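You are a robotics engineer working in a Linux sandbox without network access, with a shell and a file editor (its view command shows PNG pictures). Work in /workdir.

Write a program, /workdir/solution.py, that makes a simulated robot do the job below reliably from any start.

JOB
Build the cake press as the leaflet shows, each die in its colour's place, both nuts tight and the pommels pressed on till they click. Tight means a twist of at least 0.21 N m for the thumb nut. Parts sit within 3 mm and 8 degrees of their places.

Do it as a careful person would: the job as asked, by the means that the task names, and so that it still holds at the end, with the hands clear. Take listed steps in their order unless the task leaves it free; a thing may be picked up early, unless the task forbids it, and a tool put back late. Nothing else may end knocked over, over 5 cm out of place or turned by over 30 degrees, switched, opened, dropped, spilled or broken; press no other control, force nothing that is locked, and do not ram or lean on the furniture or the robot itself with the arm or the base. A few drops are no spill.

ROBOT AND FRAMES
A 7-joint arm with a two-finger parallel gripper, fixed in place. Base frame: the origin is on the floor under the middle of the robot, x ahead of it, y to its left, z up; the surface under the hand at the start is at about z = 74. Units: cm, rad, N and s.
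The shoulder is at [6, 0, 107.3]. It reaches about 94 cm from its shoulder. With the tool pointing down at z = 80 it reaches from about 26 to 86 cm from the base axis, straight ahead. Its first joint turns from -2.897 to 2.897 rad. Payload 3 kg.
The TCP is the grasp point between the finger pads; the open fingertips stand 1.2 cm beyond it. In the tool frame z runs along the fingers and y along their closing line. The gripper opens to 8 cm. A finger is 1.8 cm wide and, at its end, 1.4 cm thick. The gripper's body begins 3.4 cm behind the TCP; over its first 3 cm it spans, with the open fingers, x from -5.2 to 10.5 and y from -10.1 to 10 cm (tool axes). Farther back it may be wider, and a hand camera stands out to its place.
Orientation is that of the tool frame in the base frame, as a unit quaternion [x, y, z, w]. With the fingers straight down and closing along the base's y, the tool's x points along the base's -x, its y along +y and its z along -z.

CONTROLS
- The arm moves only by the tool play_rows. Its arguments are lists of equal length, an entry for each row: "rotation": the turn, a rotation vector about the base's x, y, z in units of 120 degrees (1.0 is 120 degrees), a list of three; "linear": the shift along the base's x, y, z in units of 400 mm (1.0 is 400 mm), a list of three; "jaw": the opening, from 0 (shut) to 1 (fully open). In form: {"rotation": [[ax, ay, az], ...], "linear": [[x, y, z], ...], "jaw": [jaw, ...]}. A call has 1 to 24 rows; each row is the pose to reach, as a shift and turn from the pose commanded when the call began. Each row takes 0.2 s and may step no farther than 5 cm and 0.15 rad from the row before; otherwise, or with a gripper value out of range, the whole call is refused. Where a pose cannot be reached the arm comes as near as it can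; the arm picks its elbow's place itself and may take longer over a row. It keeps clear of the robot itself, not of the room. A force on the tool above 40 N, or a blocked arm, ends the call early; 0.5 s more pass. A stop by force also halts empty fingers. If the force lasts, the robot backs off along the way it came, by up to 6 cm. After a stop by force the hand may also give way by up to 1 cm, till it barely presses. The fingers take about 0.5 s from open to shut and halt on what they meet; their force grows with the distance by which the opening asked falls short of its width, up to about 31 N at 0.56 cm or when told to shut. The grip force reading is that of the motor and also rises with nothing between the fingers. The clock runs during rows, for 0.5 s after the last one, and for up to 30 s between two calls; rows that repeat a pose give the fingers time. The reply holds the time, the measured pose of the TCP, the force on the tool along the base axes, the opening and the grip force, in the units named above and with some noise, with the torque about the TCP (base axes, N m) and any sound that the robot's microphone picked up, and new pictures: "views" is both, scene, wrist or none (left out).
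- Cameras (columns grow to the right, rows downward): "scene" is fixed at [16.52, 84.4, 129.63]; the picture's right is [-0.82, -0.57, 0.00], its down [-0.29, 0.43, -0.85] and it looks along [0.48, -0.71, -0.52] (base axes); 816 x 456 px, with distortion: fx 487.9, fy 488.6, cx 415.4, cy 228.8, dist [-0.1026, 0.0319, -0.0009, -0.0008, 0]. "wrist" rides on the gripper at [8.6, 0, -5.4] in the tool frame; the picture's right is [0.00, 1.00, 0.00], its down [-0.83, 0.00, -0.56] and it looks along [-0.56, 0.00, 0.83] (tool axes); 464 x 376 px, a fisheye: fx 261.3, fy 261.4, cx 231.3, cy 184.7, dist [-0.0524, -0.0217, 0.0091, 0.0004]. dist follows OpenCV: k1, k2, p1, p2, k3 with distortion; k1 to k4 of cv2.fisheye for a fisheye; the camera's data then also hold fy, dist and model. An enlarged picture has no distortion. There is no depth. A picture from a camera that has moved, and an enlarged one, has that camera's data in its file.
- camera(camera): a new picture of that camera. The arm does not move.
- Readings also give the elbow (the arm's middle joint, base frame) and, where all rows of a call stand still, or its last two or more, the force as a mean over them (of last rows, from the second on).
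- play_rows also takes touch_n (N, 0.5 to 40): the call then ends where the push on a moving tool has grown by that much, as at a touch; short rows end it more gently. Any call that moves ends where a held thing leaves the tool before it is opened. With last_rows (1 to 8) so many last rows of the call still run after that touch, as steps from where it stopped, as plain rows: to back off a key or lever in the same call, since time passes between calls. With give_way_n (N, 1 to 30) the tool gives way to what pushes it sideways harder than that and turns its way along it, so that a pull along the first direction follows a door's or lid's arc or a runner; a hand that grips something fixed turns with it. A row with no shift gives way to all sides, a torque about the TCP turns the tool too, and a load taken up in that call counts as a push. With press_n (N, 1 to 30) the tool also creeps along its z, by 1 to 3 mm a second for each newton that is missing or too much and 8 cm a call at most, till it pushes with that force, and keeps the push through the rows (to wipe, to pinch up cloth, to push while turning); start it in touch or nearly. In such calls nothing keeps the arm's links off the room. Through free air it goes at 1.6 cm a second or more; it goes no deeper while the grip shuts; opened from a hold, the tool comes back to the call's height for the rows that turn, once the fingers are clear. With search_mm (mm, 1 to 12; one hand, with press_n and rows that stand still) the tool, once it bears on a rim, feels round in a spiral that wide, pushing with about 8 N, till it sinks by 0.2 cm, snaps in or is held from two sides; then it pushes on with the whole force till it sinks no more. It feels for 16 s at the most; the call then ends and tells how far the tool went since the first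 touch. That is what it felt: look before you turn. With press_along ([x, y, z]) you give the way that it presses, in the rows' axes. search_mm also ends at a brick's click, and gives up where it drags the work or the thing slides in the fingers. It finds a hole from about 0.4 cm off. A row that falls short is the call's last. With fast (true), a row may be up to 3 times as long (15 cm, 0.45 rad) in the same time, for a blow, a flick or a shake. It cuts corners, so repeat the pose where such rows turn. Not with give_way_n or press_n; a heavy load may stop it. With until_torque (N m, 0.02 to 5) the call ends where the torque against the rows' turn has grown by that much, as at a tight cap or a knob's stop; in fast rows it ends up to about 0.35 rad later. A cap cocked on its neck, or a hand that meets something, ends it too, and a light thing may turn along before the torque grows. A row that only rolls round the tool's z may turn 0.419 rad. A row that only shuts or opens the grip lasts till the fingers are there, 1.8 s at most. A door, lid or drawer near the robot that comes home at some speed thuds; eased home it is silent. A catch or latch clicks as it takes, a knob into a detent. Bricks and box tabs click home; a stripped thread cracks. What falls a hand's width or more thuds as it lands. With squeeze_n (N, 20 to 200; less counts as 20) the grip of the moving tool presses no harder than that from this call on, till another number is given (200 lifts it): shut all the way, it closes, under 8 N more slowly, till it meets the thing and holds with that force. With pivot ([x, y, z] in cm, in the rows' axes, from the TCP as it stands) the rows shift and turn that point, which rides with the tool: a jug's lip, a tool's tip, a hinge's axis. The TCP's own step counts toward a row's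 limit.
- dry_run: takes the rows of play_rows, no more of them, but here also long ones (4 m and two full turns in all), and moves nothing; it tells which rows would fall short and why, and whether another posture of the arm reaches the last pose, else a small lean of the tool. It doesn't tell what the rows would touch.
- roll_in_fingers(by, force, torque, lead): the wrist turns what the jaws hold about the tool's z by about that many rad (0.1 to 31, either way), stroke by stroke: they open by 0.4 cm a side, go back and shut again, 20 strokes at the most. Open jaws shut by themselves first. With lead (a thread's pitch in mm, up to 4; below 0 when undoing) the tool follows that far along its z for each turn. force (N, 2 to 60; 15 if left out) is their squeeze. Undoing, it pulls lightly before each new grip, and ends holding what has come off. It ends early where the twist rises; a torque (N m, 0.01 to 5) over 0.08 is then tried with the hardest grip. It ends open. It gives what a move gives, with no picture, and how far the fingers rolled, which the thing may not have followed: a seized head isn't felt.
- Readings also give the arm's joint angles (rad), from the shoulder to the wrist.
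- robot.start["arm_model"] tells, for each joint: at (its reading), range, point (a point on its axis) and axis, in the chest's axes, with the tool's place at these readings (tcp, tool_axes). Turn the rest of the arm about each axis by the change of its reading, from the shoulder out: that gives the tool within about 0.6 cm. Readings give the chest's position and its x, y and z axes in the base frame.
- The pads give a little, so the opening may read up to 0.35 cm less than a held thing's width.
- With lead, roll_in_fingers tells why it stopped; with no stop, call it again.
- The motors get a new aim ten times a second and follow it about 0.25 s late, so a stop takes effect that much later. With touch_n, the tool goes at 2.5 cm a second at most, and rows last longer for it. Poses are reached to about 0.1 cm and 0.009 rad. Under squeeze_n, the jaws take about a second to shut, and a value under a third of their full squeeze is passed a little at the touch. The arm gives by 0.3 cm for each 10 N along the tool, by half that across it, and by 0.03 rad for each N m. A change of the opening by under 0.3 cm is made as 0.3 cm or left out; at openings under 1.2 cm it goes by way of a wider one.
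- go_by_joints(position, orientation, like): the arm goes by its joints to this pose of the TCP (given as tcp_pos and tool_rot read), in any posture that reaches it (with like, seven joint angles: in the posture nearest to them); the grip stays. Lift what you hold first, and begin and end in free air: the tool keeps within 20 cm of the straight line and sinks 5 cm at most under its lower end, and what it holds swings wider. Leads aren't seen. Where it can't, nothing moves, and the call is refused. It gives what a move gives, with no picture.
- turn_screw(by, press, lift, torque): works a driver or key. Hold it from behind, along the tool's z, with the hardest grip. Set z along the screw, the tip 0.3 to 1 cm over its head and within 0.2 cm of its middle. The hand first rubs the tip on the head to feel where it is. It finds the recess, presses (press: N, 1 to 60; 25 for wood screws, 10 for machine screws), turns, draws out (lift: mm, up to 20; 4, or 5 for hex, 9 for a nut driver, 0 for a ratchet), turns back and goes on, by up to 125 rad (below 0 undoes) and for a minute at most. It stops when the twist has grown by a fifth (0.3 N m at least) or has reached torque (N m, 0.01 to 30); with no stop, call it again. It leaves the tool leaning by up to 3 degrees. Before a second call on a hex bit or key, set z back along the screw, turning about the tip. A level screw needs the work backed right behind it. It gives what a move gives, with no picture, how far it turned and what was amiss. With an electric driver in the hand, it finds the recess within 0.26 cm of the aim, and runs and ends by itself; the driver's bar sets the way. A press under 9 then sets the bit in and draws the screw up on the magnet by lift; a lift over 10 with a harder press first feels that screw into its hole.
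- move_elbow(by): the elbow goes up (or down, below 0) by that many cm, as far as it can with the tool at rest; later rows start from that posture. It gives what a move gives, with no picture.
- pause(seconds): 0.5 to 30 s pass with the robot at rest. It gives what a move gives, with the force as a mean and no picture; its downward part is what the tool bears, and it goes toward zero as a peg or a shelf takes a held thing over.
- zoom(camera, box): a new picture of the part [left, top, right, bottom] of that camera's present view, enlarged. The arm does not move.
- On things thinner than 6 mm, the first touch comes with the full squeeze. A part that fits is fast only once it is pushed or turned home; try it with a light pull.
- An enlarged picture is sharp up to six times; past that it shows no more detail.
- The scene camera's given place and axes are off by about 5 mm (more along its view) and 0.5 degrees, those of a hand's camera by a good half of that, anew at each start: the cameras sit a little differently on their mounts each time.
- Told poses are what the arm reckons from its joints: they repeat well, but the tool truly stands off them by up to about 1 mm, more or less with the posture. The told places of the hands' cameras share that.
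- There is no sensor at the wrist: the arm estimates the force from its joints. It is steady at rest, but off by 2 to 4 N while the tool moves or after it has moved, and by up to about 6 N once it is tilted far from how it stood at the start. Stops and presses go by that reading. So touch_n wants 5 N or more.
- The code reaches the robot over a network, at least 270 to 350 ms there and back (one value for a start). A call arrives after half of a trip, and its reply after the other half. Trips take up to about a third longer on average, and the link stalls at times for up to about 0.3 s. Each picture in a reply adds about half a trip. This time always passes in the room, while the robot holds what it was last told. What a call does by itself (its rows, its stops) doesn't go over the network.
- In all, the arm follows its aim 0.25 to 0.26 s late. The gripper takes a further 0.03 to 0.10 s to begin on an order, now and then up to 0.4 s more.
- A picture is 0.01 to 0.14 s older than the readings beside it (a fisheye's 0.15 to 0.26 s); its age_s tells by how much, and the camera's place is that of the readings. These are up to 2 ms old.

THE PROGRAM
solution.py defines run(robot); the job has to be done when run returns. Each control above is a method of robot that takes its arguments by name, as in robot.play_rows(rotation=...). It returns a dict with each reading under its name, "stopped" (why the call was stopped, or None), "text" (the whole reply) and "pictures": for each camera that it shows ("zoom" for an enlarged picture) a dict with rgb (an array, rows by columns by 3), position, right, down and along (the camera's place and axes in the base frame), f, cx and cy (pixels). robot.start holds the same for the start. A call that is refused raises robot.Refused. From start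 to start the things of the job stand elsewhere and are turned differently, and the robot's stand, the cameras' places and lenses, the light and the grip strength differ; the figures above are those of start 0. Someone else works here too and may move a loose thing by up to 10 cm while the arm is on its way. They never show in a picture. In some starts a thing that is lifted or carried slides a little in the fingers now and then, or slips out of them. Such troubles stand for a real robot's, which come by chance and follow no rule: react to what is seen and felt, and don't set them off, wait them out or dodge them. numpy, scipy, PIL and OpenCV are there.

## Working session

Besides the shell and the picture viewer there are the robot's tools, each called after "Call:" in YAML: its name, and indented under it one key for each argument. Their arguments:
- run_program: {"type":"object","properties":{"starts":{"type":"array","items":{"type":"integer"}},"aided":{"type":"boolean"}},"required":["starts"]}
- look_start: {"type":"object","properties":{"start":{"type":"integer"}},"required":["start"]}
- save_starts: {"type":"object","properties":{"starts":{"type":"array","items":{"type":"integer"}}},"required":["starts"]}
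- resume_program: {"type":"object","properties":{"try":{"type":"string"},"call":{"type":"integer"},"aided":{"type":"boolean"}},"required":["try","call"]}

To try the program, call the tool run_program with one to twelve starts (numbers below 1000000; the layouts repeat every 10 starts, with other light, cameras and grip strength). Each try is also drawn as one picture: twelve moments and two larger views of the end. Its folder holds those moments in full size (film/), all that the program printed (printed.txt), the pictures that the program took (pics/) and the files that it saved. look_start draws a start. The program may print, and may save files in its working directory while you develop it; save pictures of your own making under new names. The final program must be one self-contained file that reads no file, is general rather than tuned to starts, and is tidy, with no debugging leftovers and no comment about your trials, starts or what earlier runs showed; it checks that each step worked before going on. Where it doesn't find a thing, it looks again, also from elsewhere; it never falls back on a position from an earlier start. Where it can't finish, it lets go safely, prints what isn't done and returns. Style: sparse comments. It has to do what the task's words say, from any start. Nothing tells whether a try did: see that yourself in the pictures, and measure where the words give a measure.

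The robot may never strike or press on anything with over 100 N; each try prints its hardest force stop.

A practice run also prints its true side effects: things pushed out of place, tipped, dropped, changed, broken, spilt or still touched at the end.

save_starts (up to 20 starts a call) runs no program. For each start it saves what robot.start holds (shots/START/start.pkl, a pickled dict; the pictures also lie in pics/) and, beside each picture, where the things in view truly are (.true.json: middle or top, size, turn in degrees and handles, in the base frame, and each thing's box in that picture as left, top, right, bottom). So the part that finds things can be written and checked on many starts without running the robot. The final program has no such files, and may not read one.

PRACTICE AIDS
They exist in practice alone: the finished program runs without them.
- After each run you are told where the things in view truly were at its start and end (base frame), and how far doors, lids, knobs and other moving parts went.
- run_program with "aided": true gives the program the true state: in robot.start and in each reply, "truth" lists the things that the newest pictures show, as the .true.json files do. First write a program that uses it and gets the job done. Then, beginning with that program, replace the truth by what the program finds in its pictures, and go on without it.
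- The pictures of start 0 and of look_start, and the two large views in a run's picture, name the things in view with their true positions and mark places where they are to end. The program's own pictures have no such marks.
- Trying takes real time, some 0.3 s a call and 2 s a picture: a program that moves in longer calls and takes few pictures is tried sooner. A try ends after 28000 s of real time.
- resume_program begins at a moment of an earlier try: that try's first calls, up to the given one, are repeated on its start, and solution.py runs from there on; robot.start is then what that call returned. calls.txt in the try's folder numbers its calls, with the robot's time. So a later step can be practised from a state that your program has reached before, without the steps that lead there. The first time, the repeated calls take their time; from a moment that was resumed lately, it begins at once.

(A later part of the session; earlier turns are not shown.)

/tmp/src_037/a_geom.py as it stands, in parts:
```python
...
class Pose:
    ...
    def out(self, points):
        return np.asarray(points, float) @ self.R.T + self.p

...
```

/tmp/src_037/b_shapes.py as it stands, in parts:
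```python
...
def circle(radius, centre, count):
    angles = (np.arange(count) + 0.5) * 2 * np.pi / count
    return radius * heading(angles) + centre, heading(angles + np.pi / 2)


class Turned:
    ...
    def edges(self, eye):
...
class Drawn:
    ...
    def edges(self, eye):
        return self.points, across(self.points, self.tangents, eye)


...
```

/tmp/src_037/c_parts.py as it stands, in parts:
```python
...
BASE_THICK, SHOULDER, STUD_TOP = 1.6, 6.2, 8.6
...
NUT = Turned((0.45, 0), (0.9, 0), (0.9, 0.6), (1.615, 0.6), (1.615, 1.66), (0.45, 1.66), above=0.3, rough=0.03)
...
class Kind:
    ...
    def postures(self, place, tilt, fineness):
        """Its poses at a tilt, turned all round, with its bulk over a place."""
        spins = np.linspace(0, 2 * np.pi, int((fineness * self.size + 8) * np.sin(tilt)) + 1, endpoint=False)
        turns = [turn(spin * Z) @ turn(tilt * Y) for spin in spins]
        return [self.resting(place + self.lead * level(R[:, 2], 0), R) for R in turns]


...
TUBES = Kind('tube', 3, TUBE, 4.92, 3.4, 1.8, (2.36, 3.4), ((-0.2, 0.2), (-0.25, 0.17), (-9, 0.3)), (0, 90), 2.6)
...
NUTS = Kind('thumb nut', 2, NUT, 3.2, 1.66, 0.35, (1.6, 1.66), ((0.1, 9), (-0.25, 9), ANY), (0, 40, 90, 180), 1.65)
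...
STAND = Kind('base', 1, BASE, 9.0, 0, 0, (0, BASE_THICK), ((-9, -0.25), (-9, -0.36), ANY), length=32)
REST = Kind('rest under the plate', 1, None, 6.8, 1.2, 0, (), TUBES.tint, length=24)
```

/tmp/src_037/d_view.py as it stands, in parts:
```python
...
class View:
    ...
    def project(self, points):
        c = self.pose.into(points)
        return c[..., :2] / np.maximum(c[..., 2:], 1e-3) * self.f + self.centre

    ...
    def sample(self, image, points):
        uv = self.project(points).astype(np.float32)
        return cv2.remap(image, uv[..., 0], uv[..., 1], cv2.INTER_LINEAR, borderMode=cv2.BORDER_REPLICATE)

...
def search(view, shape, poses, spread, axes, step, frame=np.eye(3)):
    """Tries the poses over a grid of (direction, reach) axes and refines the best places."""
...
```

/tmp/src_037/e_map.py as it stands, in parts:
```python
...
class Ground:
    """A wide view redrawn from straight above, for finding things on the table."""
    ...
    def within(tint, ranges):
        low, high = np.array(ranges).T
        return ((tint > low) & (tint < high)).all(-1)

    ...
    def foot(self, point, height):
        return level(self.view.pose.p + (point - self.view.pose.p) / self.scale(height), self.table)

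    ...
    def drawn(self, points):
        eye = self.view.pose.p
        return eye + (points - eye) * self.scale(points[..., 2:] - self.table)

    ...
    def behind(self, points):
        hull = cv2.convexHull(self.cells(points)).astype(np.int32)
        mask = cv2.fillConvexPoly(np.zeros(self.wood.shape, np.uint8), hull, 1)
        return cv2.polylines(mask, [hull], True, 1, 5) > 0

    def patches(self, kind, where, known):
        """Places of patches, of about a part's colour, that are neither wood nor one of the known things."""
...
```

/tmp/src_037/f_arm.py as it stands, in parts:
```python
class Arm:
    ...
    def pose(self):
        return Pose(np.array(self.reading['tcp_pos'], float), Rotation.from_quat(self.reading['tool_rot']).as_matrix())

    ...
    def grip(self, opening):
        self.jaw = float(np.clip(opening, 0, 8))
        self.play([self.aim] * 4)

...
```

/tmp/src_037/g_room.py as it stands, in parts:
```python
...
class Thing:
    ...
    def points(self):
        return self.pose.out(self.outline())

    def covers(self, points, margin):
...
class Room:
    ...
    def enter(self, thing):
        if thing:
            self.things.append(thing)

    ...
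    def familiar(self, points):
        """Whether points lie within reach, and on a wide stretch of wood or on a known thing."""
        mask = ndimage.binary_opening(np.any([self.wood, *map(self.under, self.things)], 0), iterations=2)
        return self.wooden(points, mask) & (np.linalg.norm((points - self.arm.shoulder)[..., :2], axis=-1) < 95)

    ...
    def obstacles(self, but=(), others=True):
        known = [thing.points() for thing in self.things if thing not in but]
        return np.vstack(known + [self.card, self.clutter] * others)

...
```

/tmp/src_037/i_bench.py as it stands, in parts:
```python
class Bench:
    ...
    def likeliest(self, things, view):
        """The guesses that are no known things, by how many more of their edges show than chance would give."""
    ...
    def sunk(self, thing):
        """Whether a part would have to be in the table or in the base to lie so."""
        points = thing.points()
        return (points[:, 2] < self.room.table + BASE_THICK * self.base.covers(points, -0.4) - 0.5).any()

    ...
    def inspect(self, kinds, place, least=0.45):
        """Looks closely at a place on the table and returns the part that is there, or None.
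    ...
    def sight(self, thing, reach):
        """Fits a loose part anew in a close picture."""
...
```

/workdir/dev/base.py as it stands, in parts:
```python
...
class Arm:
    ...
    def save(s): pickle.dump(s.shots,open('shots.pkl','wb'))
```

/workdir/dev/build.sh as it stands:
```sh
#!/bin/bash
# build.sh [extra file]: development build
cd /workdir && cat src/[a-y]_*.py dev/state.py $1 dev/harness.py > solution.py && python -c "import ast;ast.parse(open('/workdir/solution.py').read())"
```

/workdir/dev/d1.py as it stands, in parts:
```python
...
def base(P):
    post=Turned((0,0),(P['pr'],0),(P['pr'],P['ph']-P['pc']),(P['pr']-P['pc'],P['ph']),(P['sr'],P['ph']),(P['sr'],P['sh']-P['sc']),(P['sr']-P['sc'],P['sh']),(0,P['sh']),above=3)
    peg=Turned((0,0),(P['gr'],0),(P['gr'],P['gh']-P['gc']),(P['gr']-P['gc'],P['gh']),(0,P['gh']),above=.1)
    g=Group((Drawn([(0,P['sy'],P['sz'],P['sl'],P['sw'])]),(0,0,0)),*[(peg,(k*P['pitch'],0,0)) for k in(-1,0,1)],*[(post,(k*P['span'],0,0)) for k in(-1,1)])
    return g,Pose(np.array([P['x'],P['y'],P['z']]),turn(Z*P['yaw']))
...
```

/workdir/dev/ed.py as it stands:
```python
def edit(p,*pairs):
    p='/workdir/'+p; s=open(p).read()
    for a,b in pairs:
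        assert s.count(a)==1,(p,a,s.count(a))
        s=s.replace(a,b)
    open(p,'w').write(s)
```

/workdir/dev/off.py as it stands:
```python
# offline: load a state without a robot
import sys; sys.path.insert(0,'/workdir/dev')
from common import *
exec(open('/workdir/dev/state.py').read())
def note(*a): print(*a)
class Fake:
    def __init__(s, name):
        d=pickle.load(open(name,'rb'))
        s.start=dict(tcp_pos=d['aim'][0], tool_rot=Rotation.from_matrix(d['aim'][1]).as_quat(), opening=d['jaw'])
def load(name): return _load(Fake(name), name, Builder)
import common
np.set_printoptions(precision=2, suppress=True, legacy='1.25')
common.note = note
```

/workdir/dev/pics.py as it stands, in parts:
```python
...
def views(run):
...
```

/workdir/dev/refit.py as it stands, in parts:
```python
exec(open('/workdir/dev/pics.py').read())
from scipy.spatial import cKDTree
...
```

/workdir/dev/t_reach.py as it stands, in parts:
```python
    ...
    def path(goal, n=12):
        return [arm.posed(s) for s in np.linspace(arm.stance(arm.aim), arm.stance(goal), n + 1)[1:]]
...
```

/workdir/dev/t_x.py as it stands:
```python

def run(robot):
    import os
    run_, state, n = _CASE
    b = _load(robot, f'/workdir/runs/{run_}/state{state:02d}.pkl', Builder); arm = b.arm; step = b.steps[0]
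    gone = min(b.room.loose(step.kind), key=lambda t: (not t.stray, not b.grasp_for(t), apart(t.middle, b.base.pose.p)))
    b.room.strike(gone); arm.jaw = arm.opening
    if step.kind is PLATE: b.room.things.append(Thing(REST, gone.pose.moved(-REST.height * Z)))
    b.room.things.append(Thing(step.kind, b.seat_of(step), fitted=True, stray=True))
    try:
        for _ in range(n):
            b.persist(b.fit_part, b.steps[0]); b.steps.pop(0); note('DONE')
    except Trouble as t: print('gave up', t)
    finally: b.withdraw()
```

View /tmp/m0.png

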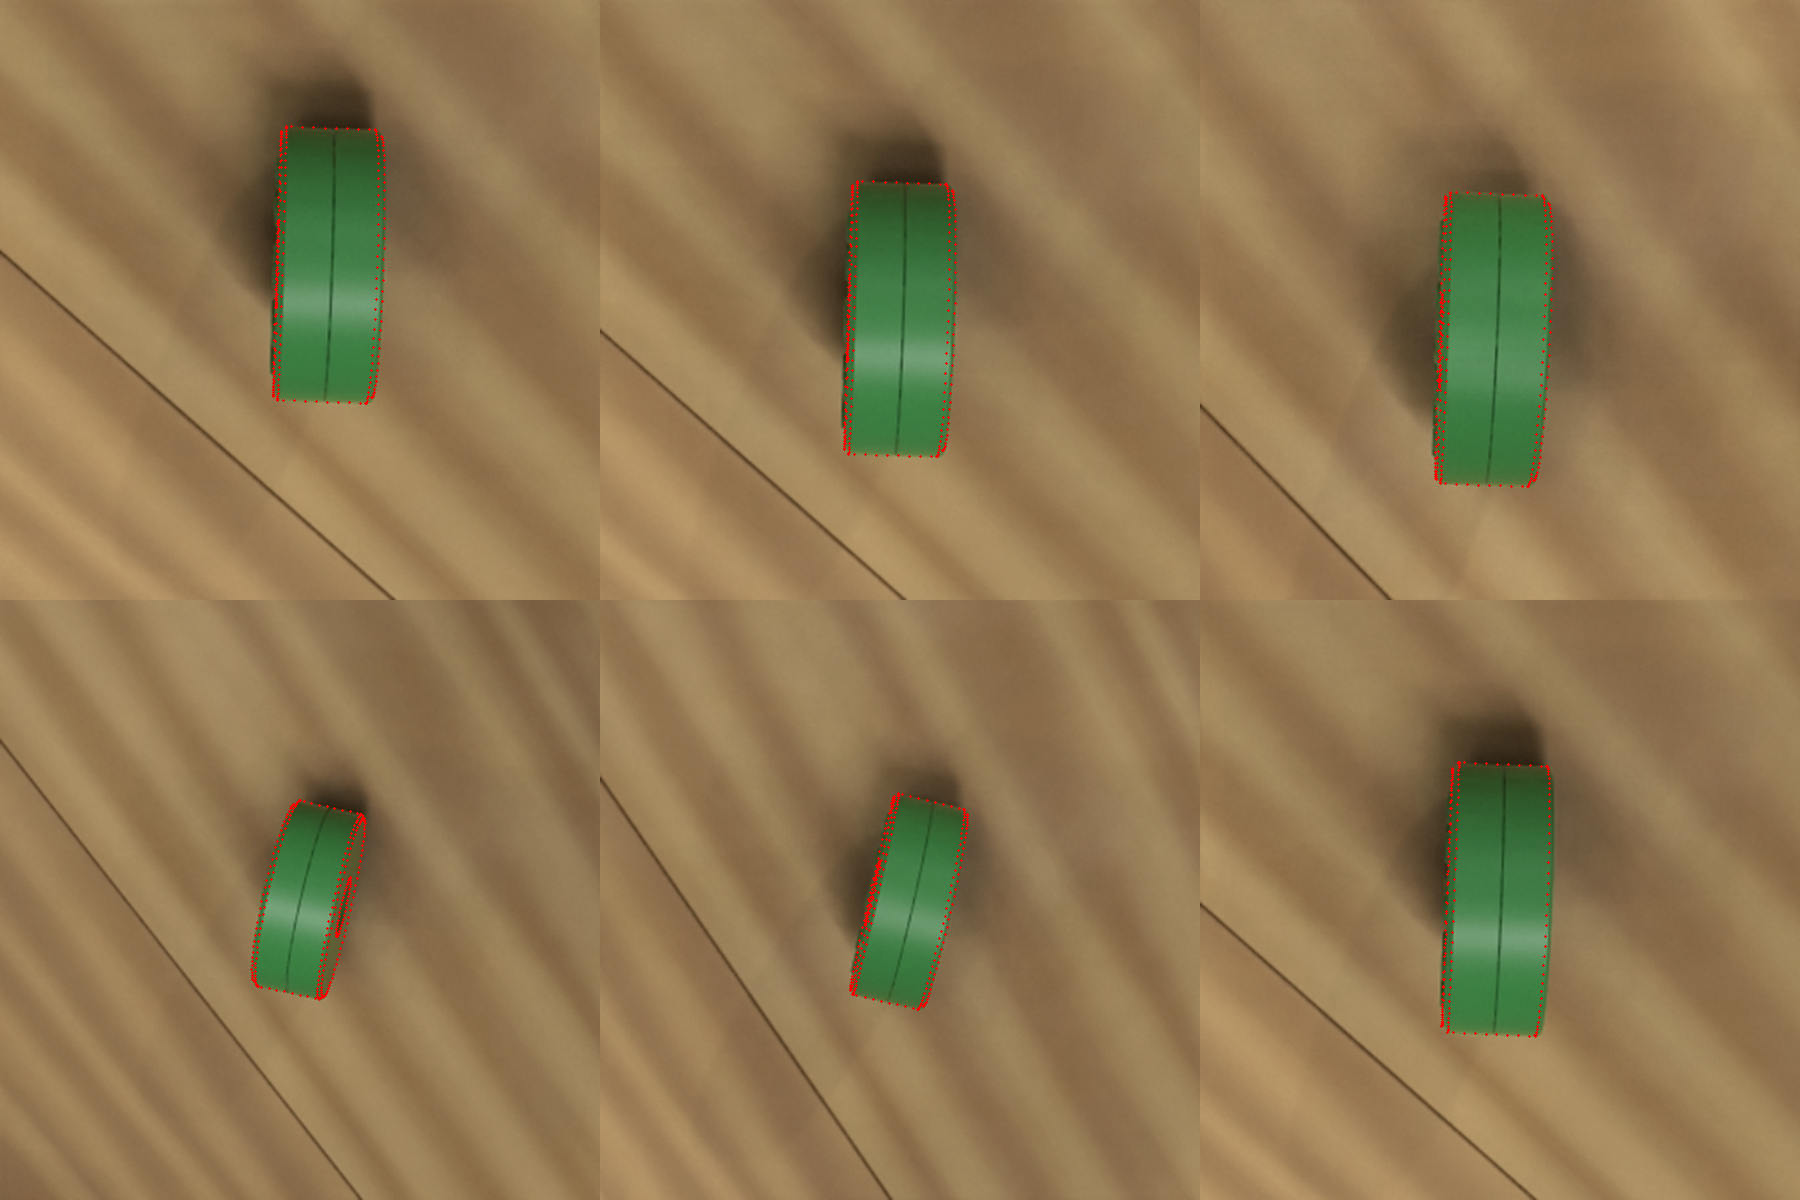

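```bash
cd /workdir; cat > /tmp/v41.py <<'E'
exec(open('/workdir/dev/pics.py').read())
get,d=views('/workdir/runs/037_start41')
b=load('/workdir/runs/037_start41/state05.pkl')
print([(t.kind.name,t.pose.p) for t in b.room.things if t.kind in (REST,TUBES,STAND)])
ims=[]
for n in (358,359,360):
    try: v=get(n)
    except ValueError: print('no',n); continue
    if v.f>900: continue
    g=Ground(v,b.room.table)
    rgb=v.sample(v.rgb,g.points); im=np.clip(rgb*min(2.2,115/v.rgb.mean()),0,255).astype(np.uint8)
    m=np.dstack([g.wood*120, g.within(g.tint,TUBES.tint)*200, np.any([g.behind(t.points()) for t in b.room.things],0)*200]).astype(np.uint8)
    ims.append(cv2.resize(np.hstack([im,m]),None,fx=1.6,fy=1.6)); print(n,v.f,g.patches(TUBES,b.room.familiar(g.points),b.room.things))
Image.fromarray(ims[0]).save('/tmp/m0.png')
E
python /tmp/v41.py
```

```text
[('base', array([63.47, -7.56, 75.62])), ('tube', array([71.79, 20.54, 73.94])), ('tube', array([83.1 , 24.19, 73.96])), ('rest under the plate', array([74.56, -5.61, 74.05])), ('tube', array([63.61, -7.58, 75.51]))]
no 358
359 349.9 [array([68.86, -4.49, 74.02]), array([84.84,  0.93, 74.02]), array([57.79,  7.66, 74.02])]
```

View /tmp/m0.png

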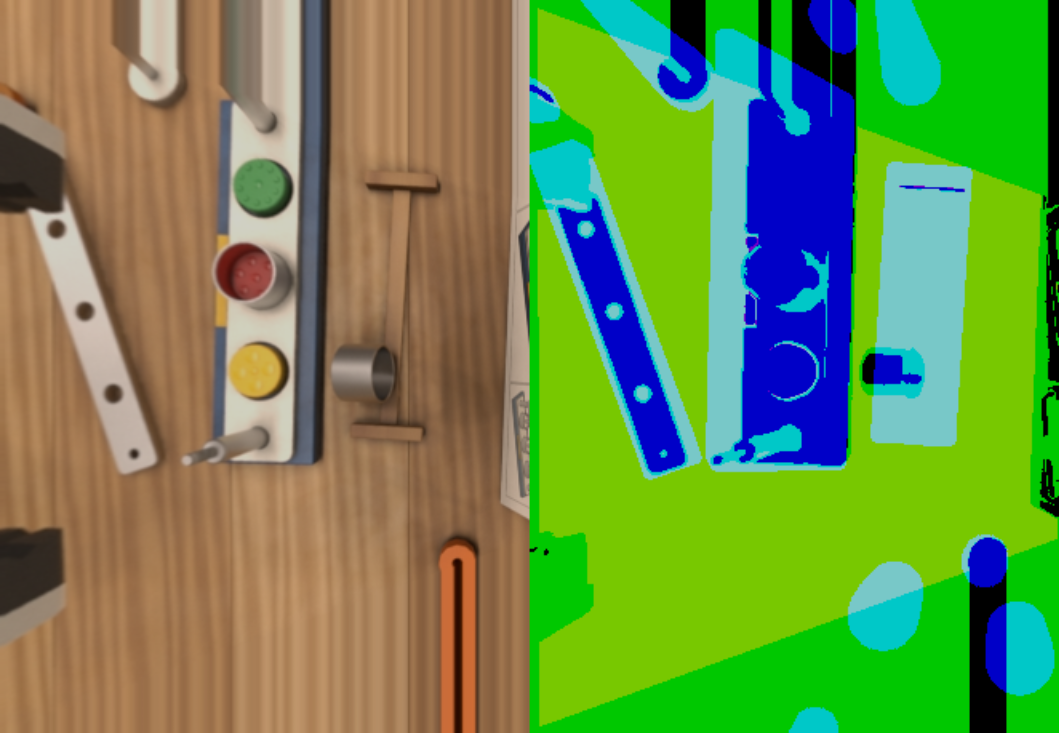

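```bash
cd /workdir; cat dev/ed.py; cat > /tmp/e1.py <<'E'
import sys; sys.path.insert(0,'/workdir/dev')
from ed import edit
edit('b_shapes', "(eye[2] < 0))", "(eye[2] < 0.4 * distance))")
edit('c_parts', "REST = Kind('rest under the plate', 1, None, 6.8, 1.2, 0, (), TUBES.tint, length=24)", "REST = Kind('wooden rest under the plate', 1, None, 6.8, 1.2, 0, (), (), length=24)")
edit('i_bench', "for place in ground.patches(kind, where, room.things) + circles:", "for place in ground.patches(kind, where, [t for t in room.things if t.kind is not REST]) + circles:")
edit('i_bench', '''    def sunk(self, thing):
        """Whether a part would have to be in the table or in the base to lie so."""
        points = thing.points()
        return (points[:, 2] < self.room.table + BASE_THICK * self.base.covers(points, -0.4) - 0.5).any()
''', '''    def can_lie(self, thing):
        """Whether a part that lies so is neither sunk in the table or the base nor afloat in the air."""
        points = thing.points()
        lowest = (points[:, 2] - self.room.table - BASE_THICK * self.base.covers(points, -0.4)).min()
        return -0.5 < lowest < 0.7 or (lowest > 0 and cKDTree(self.room.obstacles((), False)).query(points)[0].min() < 1.3)
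''')
edit('i_bench', "return self.likeliest([thing for thing in things if not self.sunk(thing)], view)", "return self.likeliest(list(filter(self.can_lie, things)), view)")
edit('g_room', '''    def loose(self, kind):''', '''    def doubt(self, thing):
        """A part was not where it was thought to be. If it was seen on other things, it may be a phantom."""
        thing.stray, thing.support = not thing.kind.length, 0.0
        self.phantoms += [Thing(thing.kind, thing.pose)] * thing.perched

    def loose(self, kind):''')
edit('j_handle', '''        if thing.stray:
            thing.pose, thing.support = self.sight(thing, 0.7)''', '''        if thing.stray and thing.support:
            thing.pose, thing.support = self.sight(thing, 0.7)''')
edit('j_handle', '''                room.enter(self.inspect([thing.kind], ground.foot(ground.drawn(bulk), 1.3)))
''', '''                better = self.inspect([thing.kind], ground.foot(ground.drawn(bulk), 1.3), max(thing.support, 0.45))
                room.enter(better or (thing if thing.support > 0.5 else None))
''')
edit('j_handle', '''            if support < 0.5:
                thing.stray = not kind.length
''', '''            if support < 0.5:
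                self.room.doubt(thing)
''')
edit('j_handle', '''        if not caught:
            thing.stray = not kind.length
''', '''        if not caught:
            room.doubt(thing)
''')
E
python /tmp/e1.py; grep -n "REST" src/*.py | cut -c1-150; grep -n "rest under" -r dev/*.py | head; cat dev/state.py
```

```text
def edit(p,*pairs):
    p='/workdir/'+p; s=open(p).read()
    for a,b in pairs:
        assert s.count(a)==1,(p,a,s.count(a))
        s=s.replace(a,b)
    open(p,'w').write(s)
src/c_parts.py:92:REST = Kind('rest under the plate', 1, None, 6.8, 1.2, 0, (), TUBES.tint, length=24)
src/g_room.py:35:        if kind is REST:
src/g_room.py:113:        return [thing for thing in self.things if not thing.fitted and thing.kind not in (STAND, REST)]
src/j_handle.py:208:        if kind is PLATE and room.lacks(REST) and abs(thing.pose.p[2] - room.table - REST.height) < 0.3:
src/j_handle.py:209:            room.things.append(Thing(REST, thing.pose.moved(-REST.height * Z)))

_KINDS = {k.name: k for k in (*ROUND, PLATE, BAR, STAND, REST)}
def _dump(b, name):
    import pickle
    th = lambda t: (t.kind.name, t.pose.p, t.pose.R, t.fitted, t.stray, t.support, t.perched)
    pickle.dump(dict(mount=(b.eye.mount.p, b.eye.mount.R), axes=b.eye.axes, lens=(b.eye.lens, b.eye.distortion, b.eye.size), table=b.room.table, things=[th(t) for t in b.room.things],
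        held=th(b.held) if b.held else None, seen=b.room.seen, wood=b.room.wood, clutter=b.room.clutter, card=b.room.card, aim=(b.arm.aim.p, b.arm.aim.R), jaw=b.arm.jaw, shoulder=b.arm.shoulder, left=len(b.steps)), open(name, 'wb'))
    return name
def _load(robot, name, cls):
    import pickle
    d = pickle.load(open(name, 'rb')); th = lambda t: Thing(_KINDS[t[0]], Pose(t[1], t[2]), *t[3:])
    b = cls.__new__(cls); a = b.arm = Arm.__new__(Arm); e = b.eye = Eye.__new__(Eye)
    a.robot, a.reading, a.jaw, a.aim, a.shoulder = robot, robot.start, d['jaw'], Pose(*d['aim']), d['shoulder']
    a.loaded, a.sounds, a.shunned = bool(d['held']), '', []
    if 'tcp_pos' not in a.reading: a.reading = robot.pause(seconds=0.5)
    if a.aim.gap(a.pose)[0] > 0.5: note('DIVERGED', a.aim.p, a.pose.p); a.aim = a.pose
    e.arm, e.axes, e.mount = a, d['axes'], Pose(*d['mount']); e.lens, e.distortion, e.size = d['lens']
    r = b.room = Room(a, d['table']); r.things = [th(t) for t in d['things']]; r.seen, r.wood, r.clutter = d['seen'], d['wood'], d['clutter']
    if 'card' in d: r.card = d['card']
    else:
        d0 = pickle.load(open(name[:-6] + '00.pkl', 'rb')); w = r.wood; r.wood = d0['wood']; r.find_card(); r.wood = w
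    b.base = [t for t in r.things if t.kind is STAND][0]; b.held = th(d['held']) if d['held'] else None
    b.surveyed, b.mislaid, b.doubt_base, b.steps = True, None, False, leaflet()[19 - d.get('left', 19):]
    return bTraceback (most recent call last):
  File "/tmp/e1.py", line 3, in <module>
    edit('b_shapes', "(eye[2] < 0))", "(eye[2] < 0.4 * distance))")
    ~~~~^^^^^^^^^^^^^^^^^^^^^^^^^^^^^^^^^^^^^^^^^^^^^^^^^^^^^^^^^^^
  File "/workdir/dev/ed.py", line 2, in edit
    p='/workdir/'+p; s=open(p).read()
                       ~~~~^^^
FileNotFoundError: [Errno 2] No such file or directory: '/workdir/b_shapes'
```

```bash
cd /workdir; sed -i "s/^from ed import edit/import ed\ndef edit(f,a,b): ed.edit(f'src\/{f}.py',(a,b))/; s/'wooden rest under the plate'/'rest under the plate'/" /tmp/e1.py; cat >> /tmp/e1.py <<'E'
edit('j_handle', '''        if thing.perched:
            room.phantoms.append(Thing(thing.kind, thing.pose))
        if not hand:''', '''        room.doubt(thing)
        if not hand:''')
edit('j_handle', '''        arm.grip(0)
        thing.stray = not thing.kind.length
''', '''        arm.grip(0)
''')
edit('j_handle', '''"""Pushes a part out from where the hand cannot take it. What was seen on other things and stays is no part."""''', '''"""Pushes a part out from where the hand cannot take it."""''')
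edit('i_bench', '''        return -0.5 < lowest < 0.7 or (lowest > 0 and cKDTree(self.room.obstacles((), False)).query(points)[0].min() < 1.3)
''', '''        return lowest > -0.5 and (lowest < 0.7 or cKDTree(self.room.obstacles((), False)).query(points)[0].min() < 1.3)
''')
E
python /tmp/e1.py; diff -r /tmp/src_037 src
cat > /tmp/v47.py <<'E'
exec(open('/workdir/dev/pics.py').read())
get,d=views('/workdir/runs/037_start47')
ims=[]
for n in (1322,1323,1325,1329,1333,1336):
    try: v=get(n)
    except ValueError: print('no',n); continue
    best=None
    for p in NUTS.postures(np.array([49.88,2.4,74.04]),np.pi/2,14):
        r=search(v,NUT,[p],[1,1,.08,0,0,.2],[(X,.4),(Y,.4)],.1)
        if best is None or r[1]>best[1]: best=r
    pose,s=best; print(n,s,pose.out(.8*Z),np.degrees(np.arctan2(pose.R[1,2],pose.R[0,2])),v.pose.p, len(v.edges(NUT,pose)[0]))
    im=np.clip(v.rgb*min(2.2,115/v.rgb.mean()),0,255).astype(np.uint8); k=500/im.shape[0]; im=cv2.resize(im,(500,500))
    for u in v.project(v.edges(NUT,pose)[0]): cv2.circle(im,tuple(int(x) for x in (u+.5)*k),1,(0,0,255),-1)
    ims.append(im)
while len(ims)%3: ims.append(ims[0]*0)
Image.fromarray(np.vstack([np.hstack(ims[i:i+3]) for i in range(0,len(ims),3)])).save('/tmp/m0.png')
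E
python /tmp/v47.py
```

```text
diff -r /tmp/src_037/b_shapes.py src/b_shapes.py
57c57
<         seen = ~self.solid[rows, cols.astype(int)].any(1) & ((points[:, 2] > self.above) | (eye[2] < 0))
---
>         seen = ~self.solid[rows, cols.astype(int)].any(1) & ((points[:, 2] > self.above) | (eye[2] < 0.4 * distance))
diff -r /tmp/src_037/c_parts.py src/c_parts.py
92c92
< REST = Kind('rest under the plate', 1, None, 6.8, 1.2, 0, (), TUBES.tint, length=24)
---
> REST = Kind('rest under the plate', 1, None, 6.8, 1.2, 0, (), (), length=24)
diff -r /tmp/src_037/g_room.py src/g_room.py
108a109,113
>     def doubt(self, thing):
>         """A part was not where it was thought to be. If it was seen on other things, it may be a phantom."""
>         thing.stray, thing.support = not thing.kind.length, 0.0
>         self.phantoms += [Thing(thing.kind, thing.pose)] * thing.perched
> 
diff -r /tmp/src_037/i_bench.py src/i_bench.py
190,191c190,191
<     def sunk(self, thing):
<         """Whether a part would have to be in the table or in the base to lie so."""
---
>     def can_lie(self, thing):
>         """Whether a part that lies so is neither sunk in the table or the base nor afloat in the air."""
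193c193,194
<         return (points[:, 2] < self.room.table + BASE_THICK * self.base.covers(points, -0.4) - 0.5).any()
---
>         lowest = (points[:, 2] - self.room.table - BASE_THICK * self.base.covers(points, -0.4)).min()
>         return lowest > -0.5 and (lowest < 0.7 or cKDTree(self.room.obstacles((), False)).query(points)[0].min() < 1.3)
210c211
<         return self.likeliest([thing for thing in things if not self.sunk(thing)], view)
---
>         return self.likeliest(list(filter(self.can_lie, things)), view)
291c292
<         for place in ground.patches(kind, where, room.things) + circles:
---
>         for place in ground.patches(kind, where, [t for t in room.things if t.kind is not REST]) + circles:
diff -r /tmp/src_037/j_handle.py src/j_handle.py
12c12
<         if thing.stray:
---
>         if thing.stray and thing.support:
19c19,20
<                 room.enter(self.inspect([thing.kind], ground.foot(ground.drawn(bulk), 1.3)))
---
>                 better = self.inspect([thing.kind], ground.foot(ground.drawn(bulk), 1.3), max(thing.support, 0.45))
>                 room.enter(better or (thing if thing.support > 0.5 else None))
134c135
<                 thing.stray = not kind.length
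---
>                 self.room.doubt(thing)
181c182
<         """Pushes a part out from where the hand cannot take it. What was seen on other things and stays is no part."""
---
>         """Pushes a part out from where the hand cannot take it."""
184,185c185
<         if thing.perched:
<             room.phantoms.append(Thing(thing.kind, thing.pose))
---
>         room.doubt(thing)
191d190
<         thing.stray = not thing.kind.length
203c202
<             thing.stray = not kind.length
---
>             room.doubt(thing)
1322 0.637591540813446 [49.86  2.49 75.67] 104.23603708156537 [ 32.01   1.6  106.53] 194
1323 0.6508679986000061 [49.85  2.48 75.67] 104.16394753998716 [ 32.01   1.6  106.53] 194
1325 0.84088134765625 [49.88  2.51 75.67] 103.8152498299222 [ 41.     1.63 106.52] 196
1329 0.9834710955619812 [49.87  2.57 75.59] 103.80779137984186 [ 51.73 -10.14  81.28] 242
1333 0.6386606097221375 [49.85  2.49 75.67] 104.13509778662261 [ 31.16   1.55 106.56] 194
1336 0.9732434749603271 [49.9   2.58 75.59] 103.3882354272844 [51.79 -9.96 81.32] 239
```

View /tmp/m0.png

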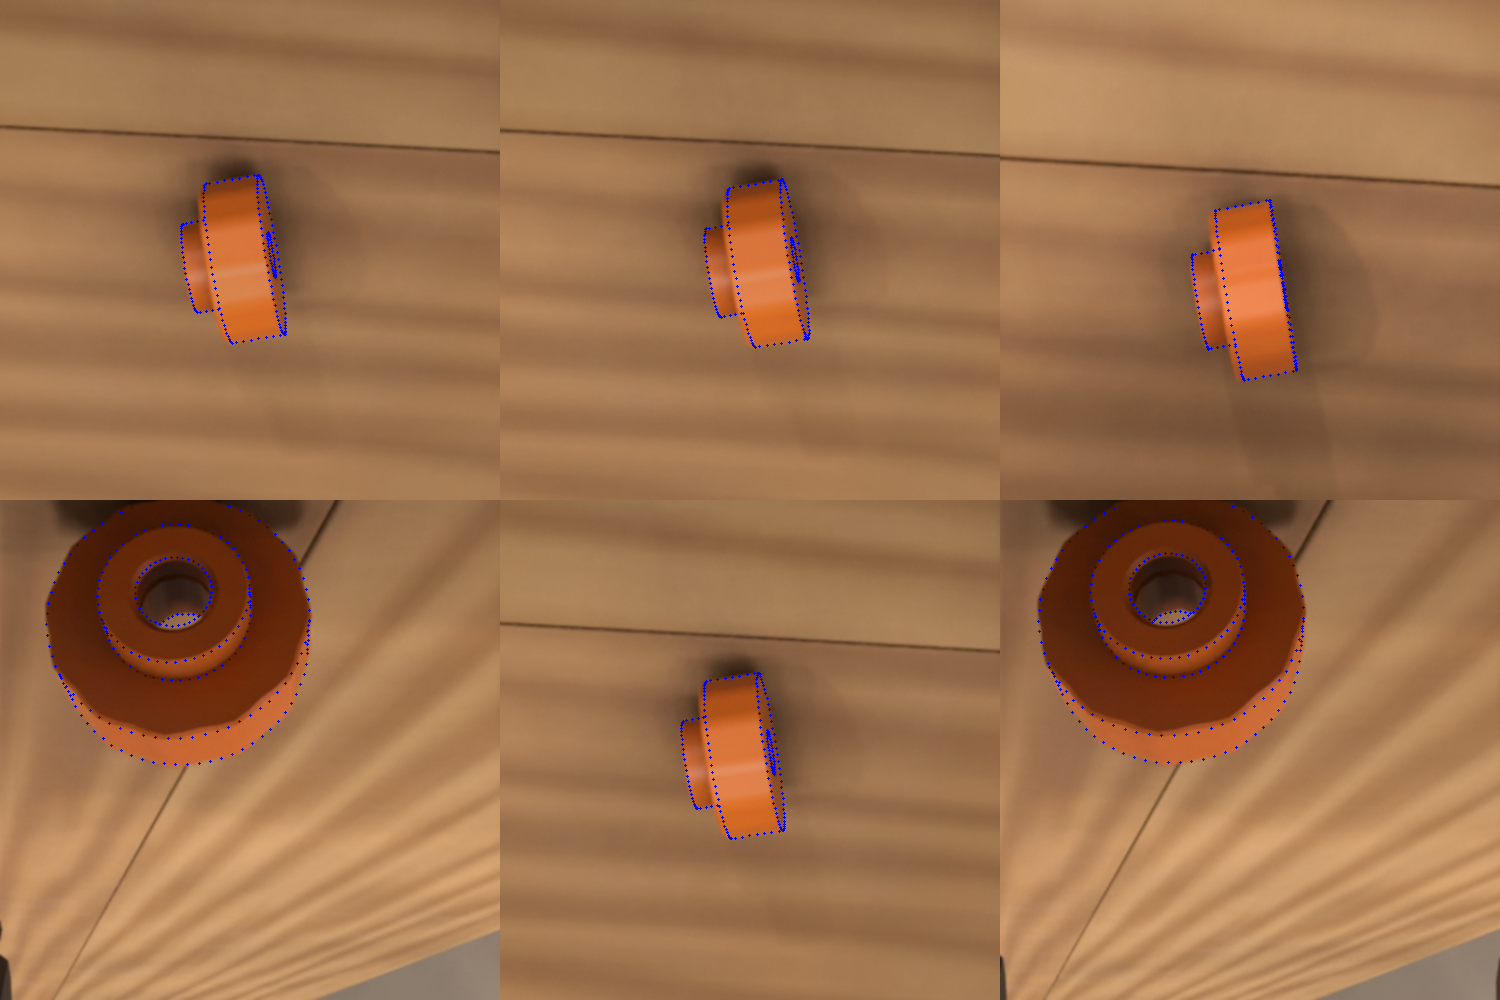

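```bash
cd /workdir; for s in 41:347 42:207 47:1280; do r=${s%:*}; n=${s#*:}; grep -n "camera" runs/037_start$r/calls.txt | awk -F: '{print $2}' | cut -c1-80 | awk -v n=$n '$1+0>=n-2 && $1+0<=n+3'; done
cat > /tmp/case.py <<'E'
_CASES = {(66.9, 0.4): ('037_start41', 5, 1), (56.9, 9.6): ('037_start42', 3, 1), (59.9, -2.8): ('037_start47', 15, 1)}
E
sed 's/    run_, state, n = _CASE/    at = robot.pause(seconds=0.5)["tcp_pos"]; run_, state, n = _CASES[min(_CASES, key=lambda c: apart(c, at))]/' dev/t_x.py >> /tmp/case.py; dev/build.sh /tmp/case.py
```

```text
347 672.6 s camera
207 378.9 s camera
1280 2856.8 s camera
```

Call:
resume_program:
  try: "037_start41"
  call: 348

```text
start 41: the program ran to its end; ended at 851 s after 75 calls; force stops 0; side effects: none; picture: runs/038_start41/film.png
truly, at the start (base frame, cm): press base middle [63.5, -7.5, 79.1], turned -89.0 degrees; bed plate middle [74.5, -5.5, 75.6], turned -86.0 degrees; guide bar middle [46.9, -5.1, 74.5], turned 71.0 degrees; yellow pattern die middle [76.9, 34.3, 74.8], turned 44.0 degrees; forming tube middle [71.8, 20.6, 75.7], turned -16.0 degrees; plunger middle [53.0, -26.2, 78.6], turned 8.0 degrees; guide bush middle [40.2, -23.6, 74.9], turned 70.0 degrees; red pattern die middle [35.0, 8.6, 74.8], turned 151.0 degrees; forming tube middle [83.1, 24.2, 75.7], turned -32.0 degrees; plunger middle [64.8, -36.8, 78.6], turned -84.0 degrees; guide bush middle [59.3, -39.0, 74.9], turned 175.0 degrees; green pattern die middle [47.5, 29.3, 74.8], turned 143.0 degrees; forming tube middle [56.2, 17.4, 75.7], turned 160.0 degrees; plunger middle [73.5, -26.5, 78.6], turned -158.0 degrees; guide bush middle [54.2, -49.3, 74.9], turned -26.0 degrees; black pommel middle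 [67.1, -30.2, 75.4], turned -97.0 degrees
truly, at the end (base frame, cm): press base middle [63.5, -7.5, 79.1], turned -89.0 degrees; bed plate middle [63.5, -7.5, 76.0], turned 91.0 degrees; guide bar middle [46.9, -5.1, 74.5], turned 71.0 degrees; yellow pattern die middle [63.3, 0.3, 76.4], turned -97.0 degrees; forming tube middle [63.4, 0.3, 77.3], turned 101.0 degrees; plunger middle [53.0, -26.2, 78.6], turned 8.0 degrees; guide bush middle [40.2, -23.6, 74.9], turned 70.0 degrees; red pattern die middle [63.5, -7.5, 76.4], turned 135.0 degrees; forming tube middle [83.1, 24.2, 75.7], turned -32.0 degrees; plunger middle [64.8, -36.8, 78.6], turned -84.0 degrees; guide bush middle [59.3, -39.0, 74.9], turned 175.0 degrees; green pattern die middle [63.7, -15.3, 76.4], turned -157.0 degrees; forming tube middle [63.6, -7.5, 77.3], turned 140.0 degrees; plunger middle [73.5, -26.5, 78.6], turned -158.0 degrees; guide bush middle [54.2, -49.3, 74.9], turned -26.0 degrees; black pommel middle [67.1, -30.2, 75.4], turned -97.0 degrees
Try 1: the tube was not seen on its seat.
```

Call:
resume_program:
  try: "037_start42"
  call: 208

```text
start 42: the program ran to its end; ended at 583 s after 81 calls; force stops 0; side effects: none; picture: runs/039_start42/film.png
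truly, at the start (base frame, cm): press base middle [62.3, 9.5, 79.1], turned -93.0 degrees; bed plate middle [75.8, 6.9, 75.6], turned -94.0 degrees; guide bar middle [42.9, 2.6, 74.5], turned -138.0 degrees; yellow pattern die middle [56.1, 30.7, 74.8], turned -41.0 degrees; forming tube middle [54.2, 39.5, 75.7], turned -90.0 degrees; plunger middle [61.4, -34.0, 78.6], turned 150.0 degrees; guide bush middle [70.2, -37.0, 74.9], turned 102.0 degrees; red pattern die middle [76.0, 47.3, 74.8], turned 78.0 degrees; forming tube middle [68.0, 32.8, 75.7], turned 164.0 degrees; plunger middle [53.8, -19.1, 78.6], turned 85.0 degrees; guide bush middle [63.4, -15.0, 74.9], turned -100.0 degrees; green pattern die middle [58.7, 49.5, 74.8], turned -158.0 degrees; forming tube middle [49.4, 22.9, 75.7], turned 179.0 degrees; plunger middle [77.0, -34.0, 78.6], turned 77.0 degrees; guide bush middle [42.0, -13.8, 74.9], turned 94.0 degrees; black pommel middle [38.1, -21.3, 75.4], turned -25.0 degrees
truly, at the end (base frame, cm): press base middle [62.3, 9.5, 79.1], turned -93.0 degrees; bed plate middle [62.3, 9.5, 76.0], turned -93.0 degrees; guide bar middle [42.9, 2.6, 74.5], turned -138.0 degrees; yellow pattern die middle [62.8, 17.3, 76.4], turned 131.0 degrees; forming tube middle [54.2, 39.5, 75.7], turned -90.0 degrees; plunger middle [61.4, -34.0, 78.6], turned 150.0 degrees; guide bush middle [70.2, -37.0, 74.9], turned 102.0 degrees; red pattern die middle [62.3, 9.6, 76.4], turned 53.0 degrees; forming tube middle [68.0, 32.8, 75.7], turned 164.0 degrees; plunger middle [53.8, -19.1, 78.6], turned 85.0 degrees; guide bush middle [63.4, -15.0, 74.9], turned -100.0 degrees; green pattern die middle [61.8, 1.7, 76.4], turned 21.0 degrees; forming tube middle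 [49.4, 22.9, 75.7], turned 179.0 degrees; plunger middle [77.0, -34.0, 78.6], turned 77.0 degrees; guide bush middle [42.0, -13.8, 74.9], turned 94.0 degrees; black pommel middle [38.1, -21.3, 75.4], turned -25.0 degrees
Try 1: the green die was not seen on its seat.
```

Call:
resume_program:
  try: "037_start47"
  call: 1281

```text
start 47: the program ran to its end; ended at 3222 s after 108 calls; force stops 0; side effects: none; picture: runs/040_start47/film.png
truly, at the start (base frame, cm): press base middle [67.3, 9.4, 79.1], turned -88.0 degrees; bed plate middle [79.4, 17.4, 75.6], turned -96.0 degrees; guide bar middle [50.3, 7.7, 74.5], turned 121.0 degrees; yellow pattern die middle [51.9, 44.8, 74.8], turned -170.0 degrees; forming tube middle [48.5, 27.7, 75.7], turned -87.0 degrees; plunger middle [55.5, -14.2, 78.6], turned 4.0 degrees; guide bush middle [62.2, -11.9, 74.9], turned -176.0 degrees; red pattern die middle [78.4, 39.3, 74.8], turned -163.0 degrees; forming tube middle [41.5, 43.5, 75.7], turned 143.0 degrees; plunger middle [77.2, -10.8, 78.6], turned 44.0 degrees; guide bush middle [48.2, -21.7, 74.9], turned -54.0 degrees; green pattern die middle [59.9, 54.3, 74.8], turned 174.0 degrees; forming tube middle [69.6, 37.4, 75.7], turned 176.0 degrees; plunger middle [70.2, -20.8, 78.6], turned -102.0 degrees; guide bush middle [57.8, -24.2, 74.9], turned 68.0 degrees; black pommel middle [71.9, -28.5, 75.4], turned -39.0 degrees
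truly, at the end (base frame, cm): press base middle [67.3, 9.4, 79.1], turned -88.0 degrees; bed plate middle [67.3, 9.4, 76.0], turned -88.0 degrees; guide bar middle [67.3, 9.4, 82.3], turned -88.0 degrees; forming tube middle [67.0, 17.1, 77.3], turned -122.0 degrees; plunger middle [67.0, 17.2, 81.9], turned -93.0 degrees; guide bush middle [67.1, 17.2, 82.7], turned -117.0 degrees; forming tube middle [67.5, 1.6, 77.3], turned 169.0 degrees; plunger middle [67.3, 9.4, 81.8], turned -60.0 degrees; guide bush middle [67.3, 9.4, 82.7], turned 133.0 degrees; forming tube middle [67.3, 9.4, 77.3], turned 158.0 degrees; plunger middle [67.6, 1.6, 81.8], turned -166.0 degrees; guide bush middle [67.7, 1.6, 82.7], turned -108.0 degrees; black pommel middle [71.9, -28.5, 75.4], turned -39.0 degrees; black pommel middle [67.6, -35.5, 75.4], turned -130.0 degrees; black pommel middle [83.0, -26.5, 75.4], turned -160.0 degrees; thumb nut middle [66.8, 22.9, 83.6], turned 69.0 degrees
Try 1: the thumb nut was not seen on its seat.
```

```bash
cd /workdir; rm -rf /tmp/src_041; cp -r src /tmp/src_041; dev/build.sh dev/t_torture.py; nproc
```

```text
2
```

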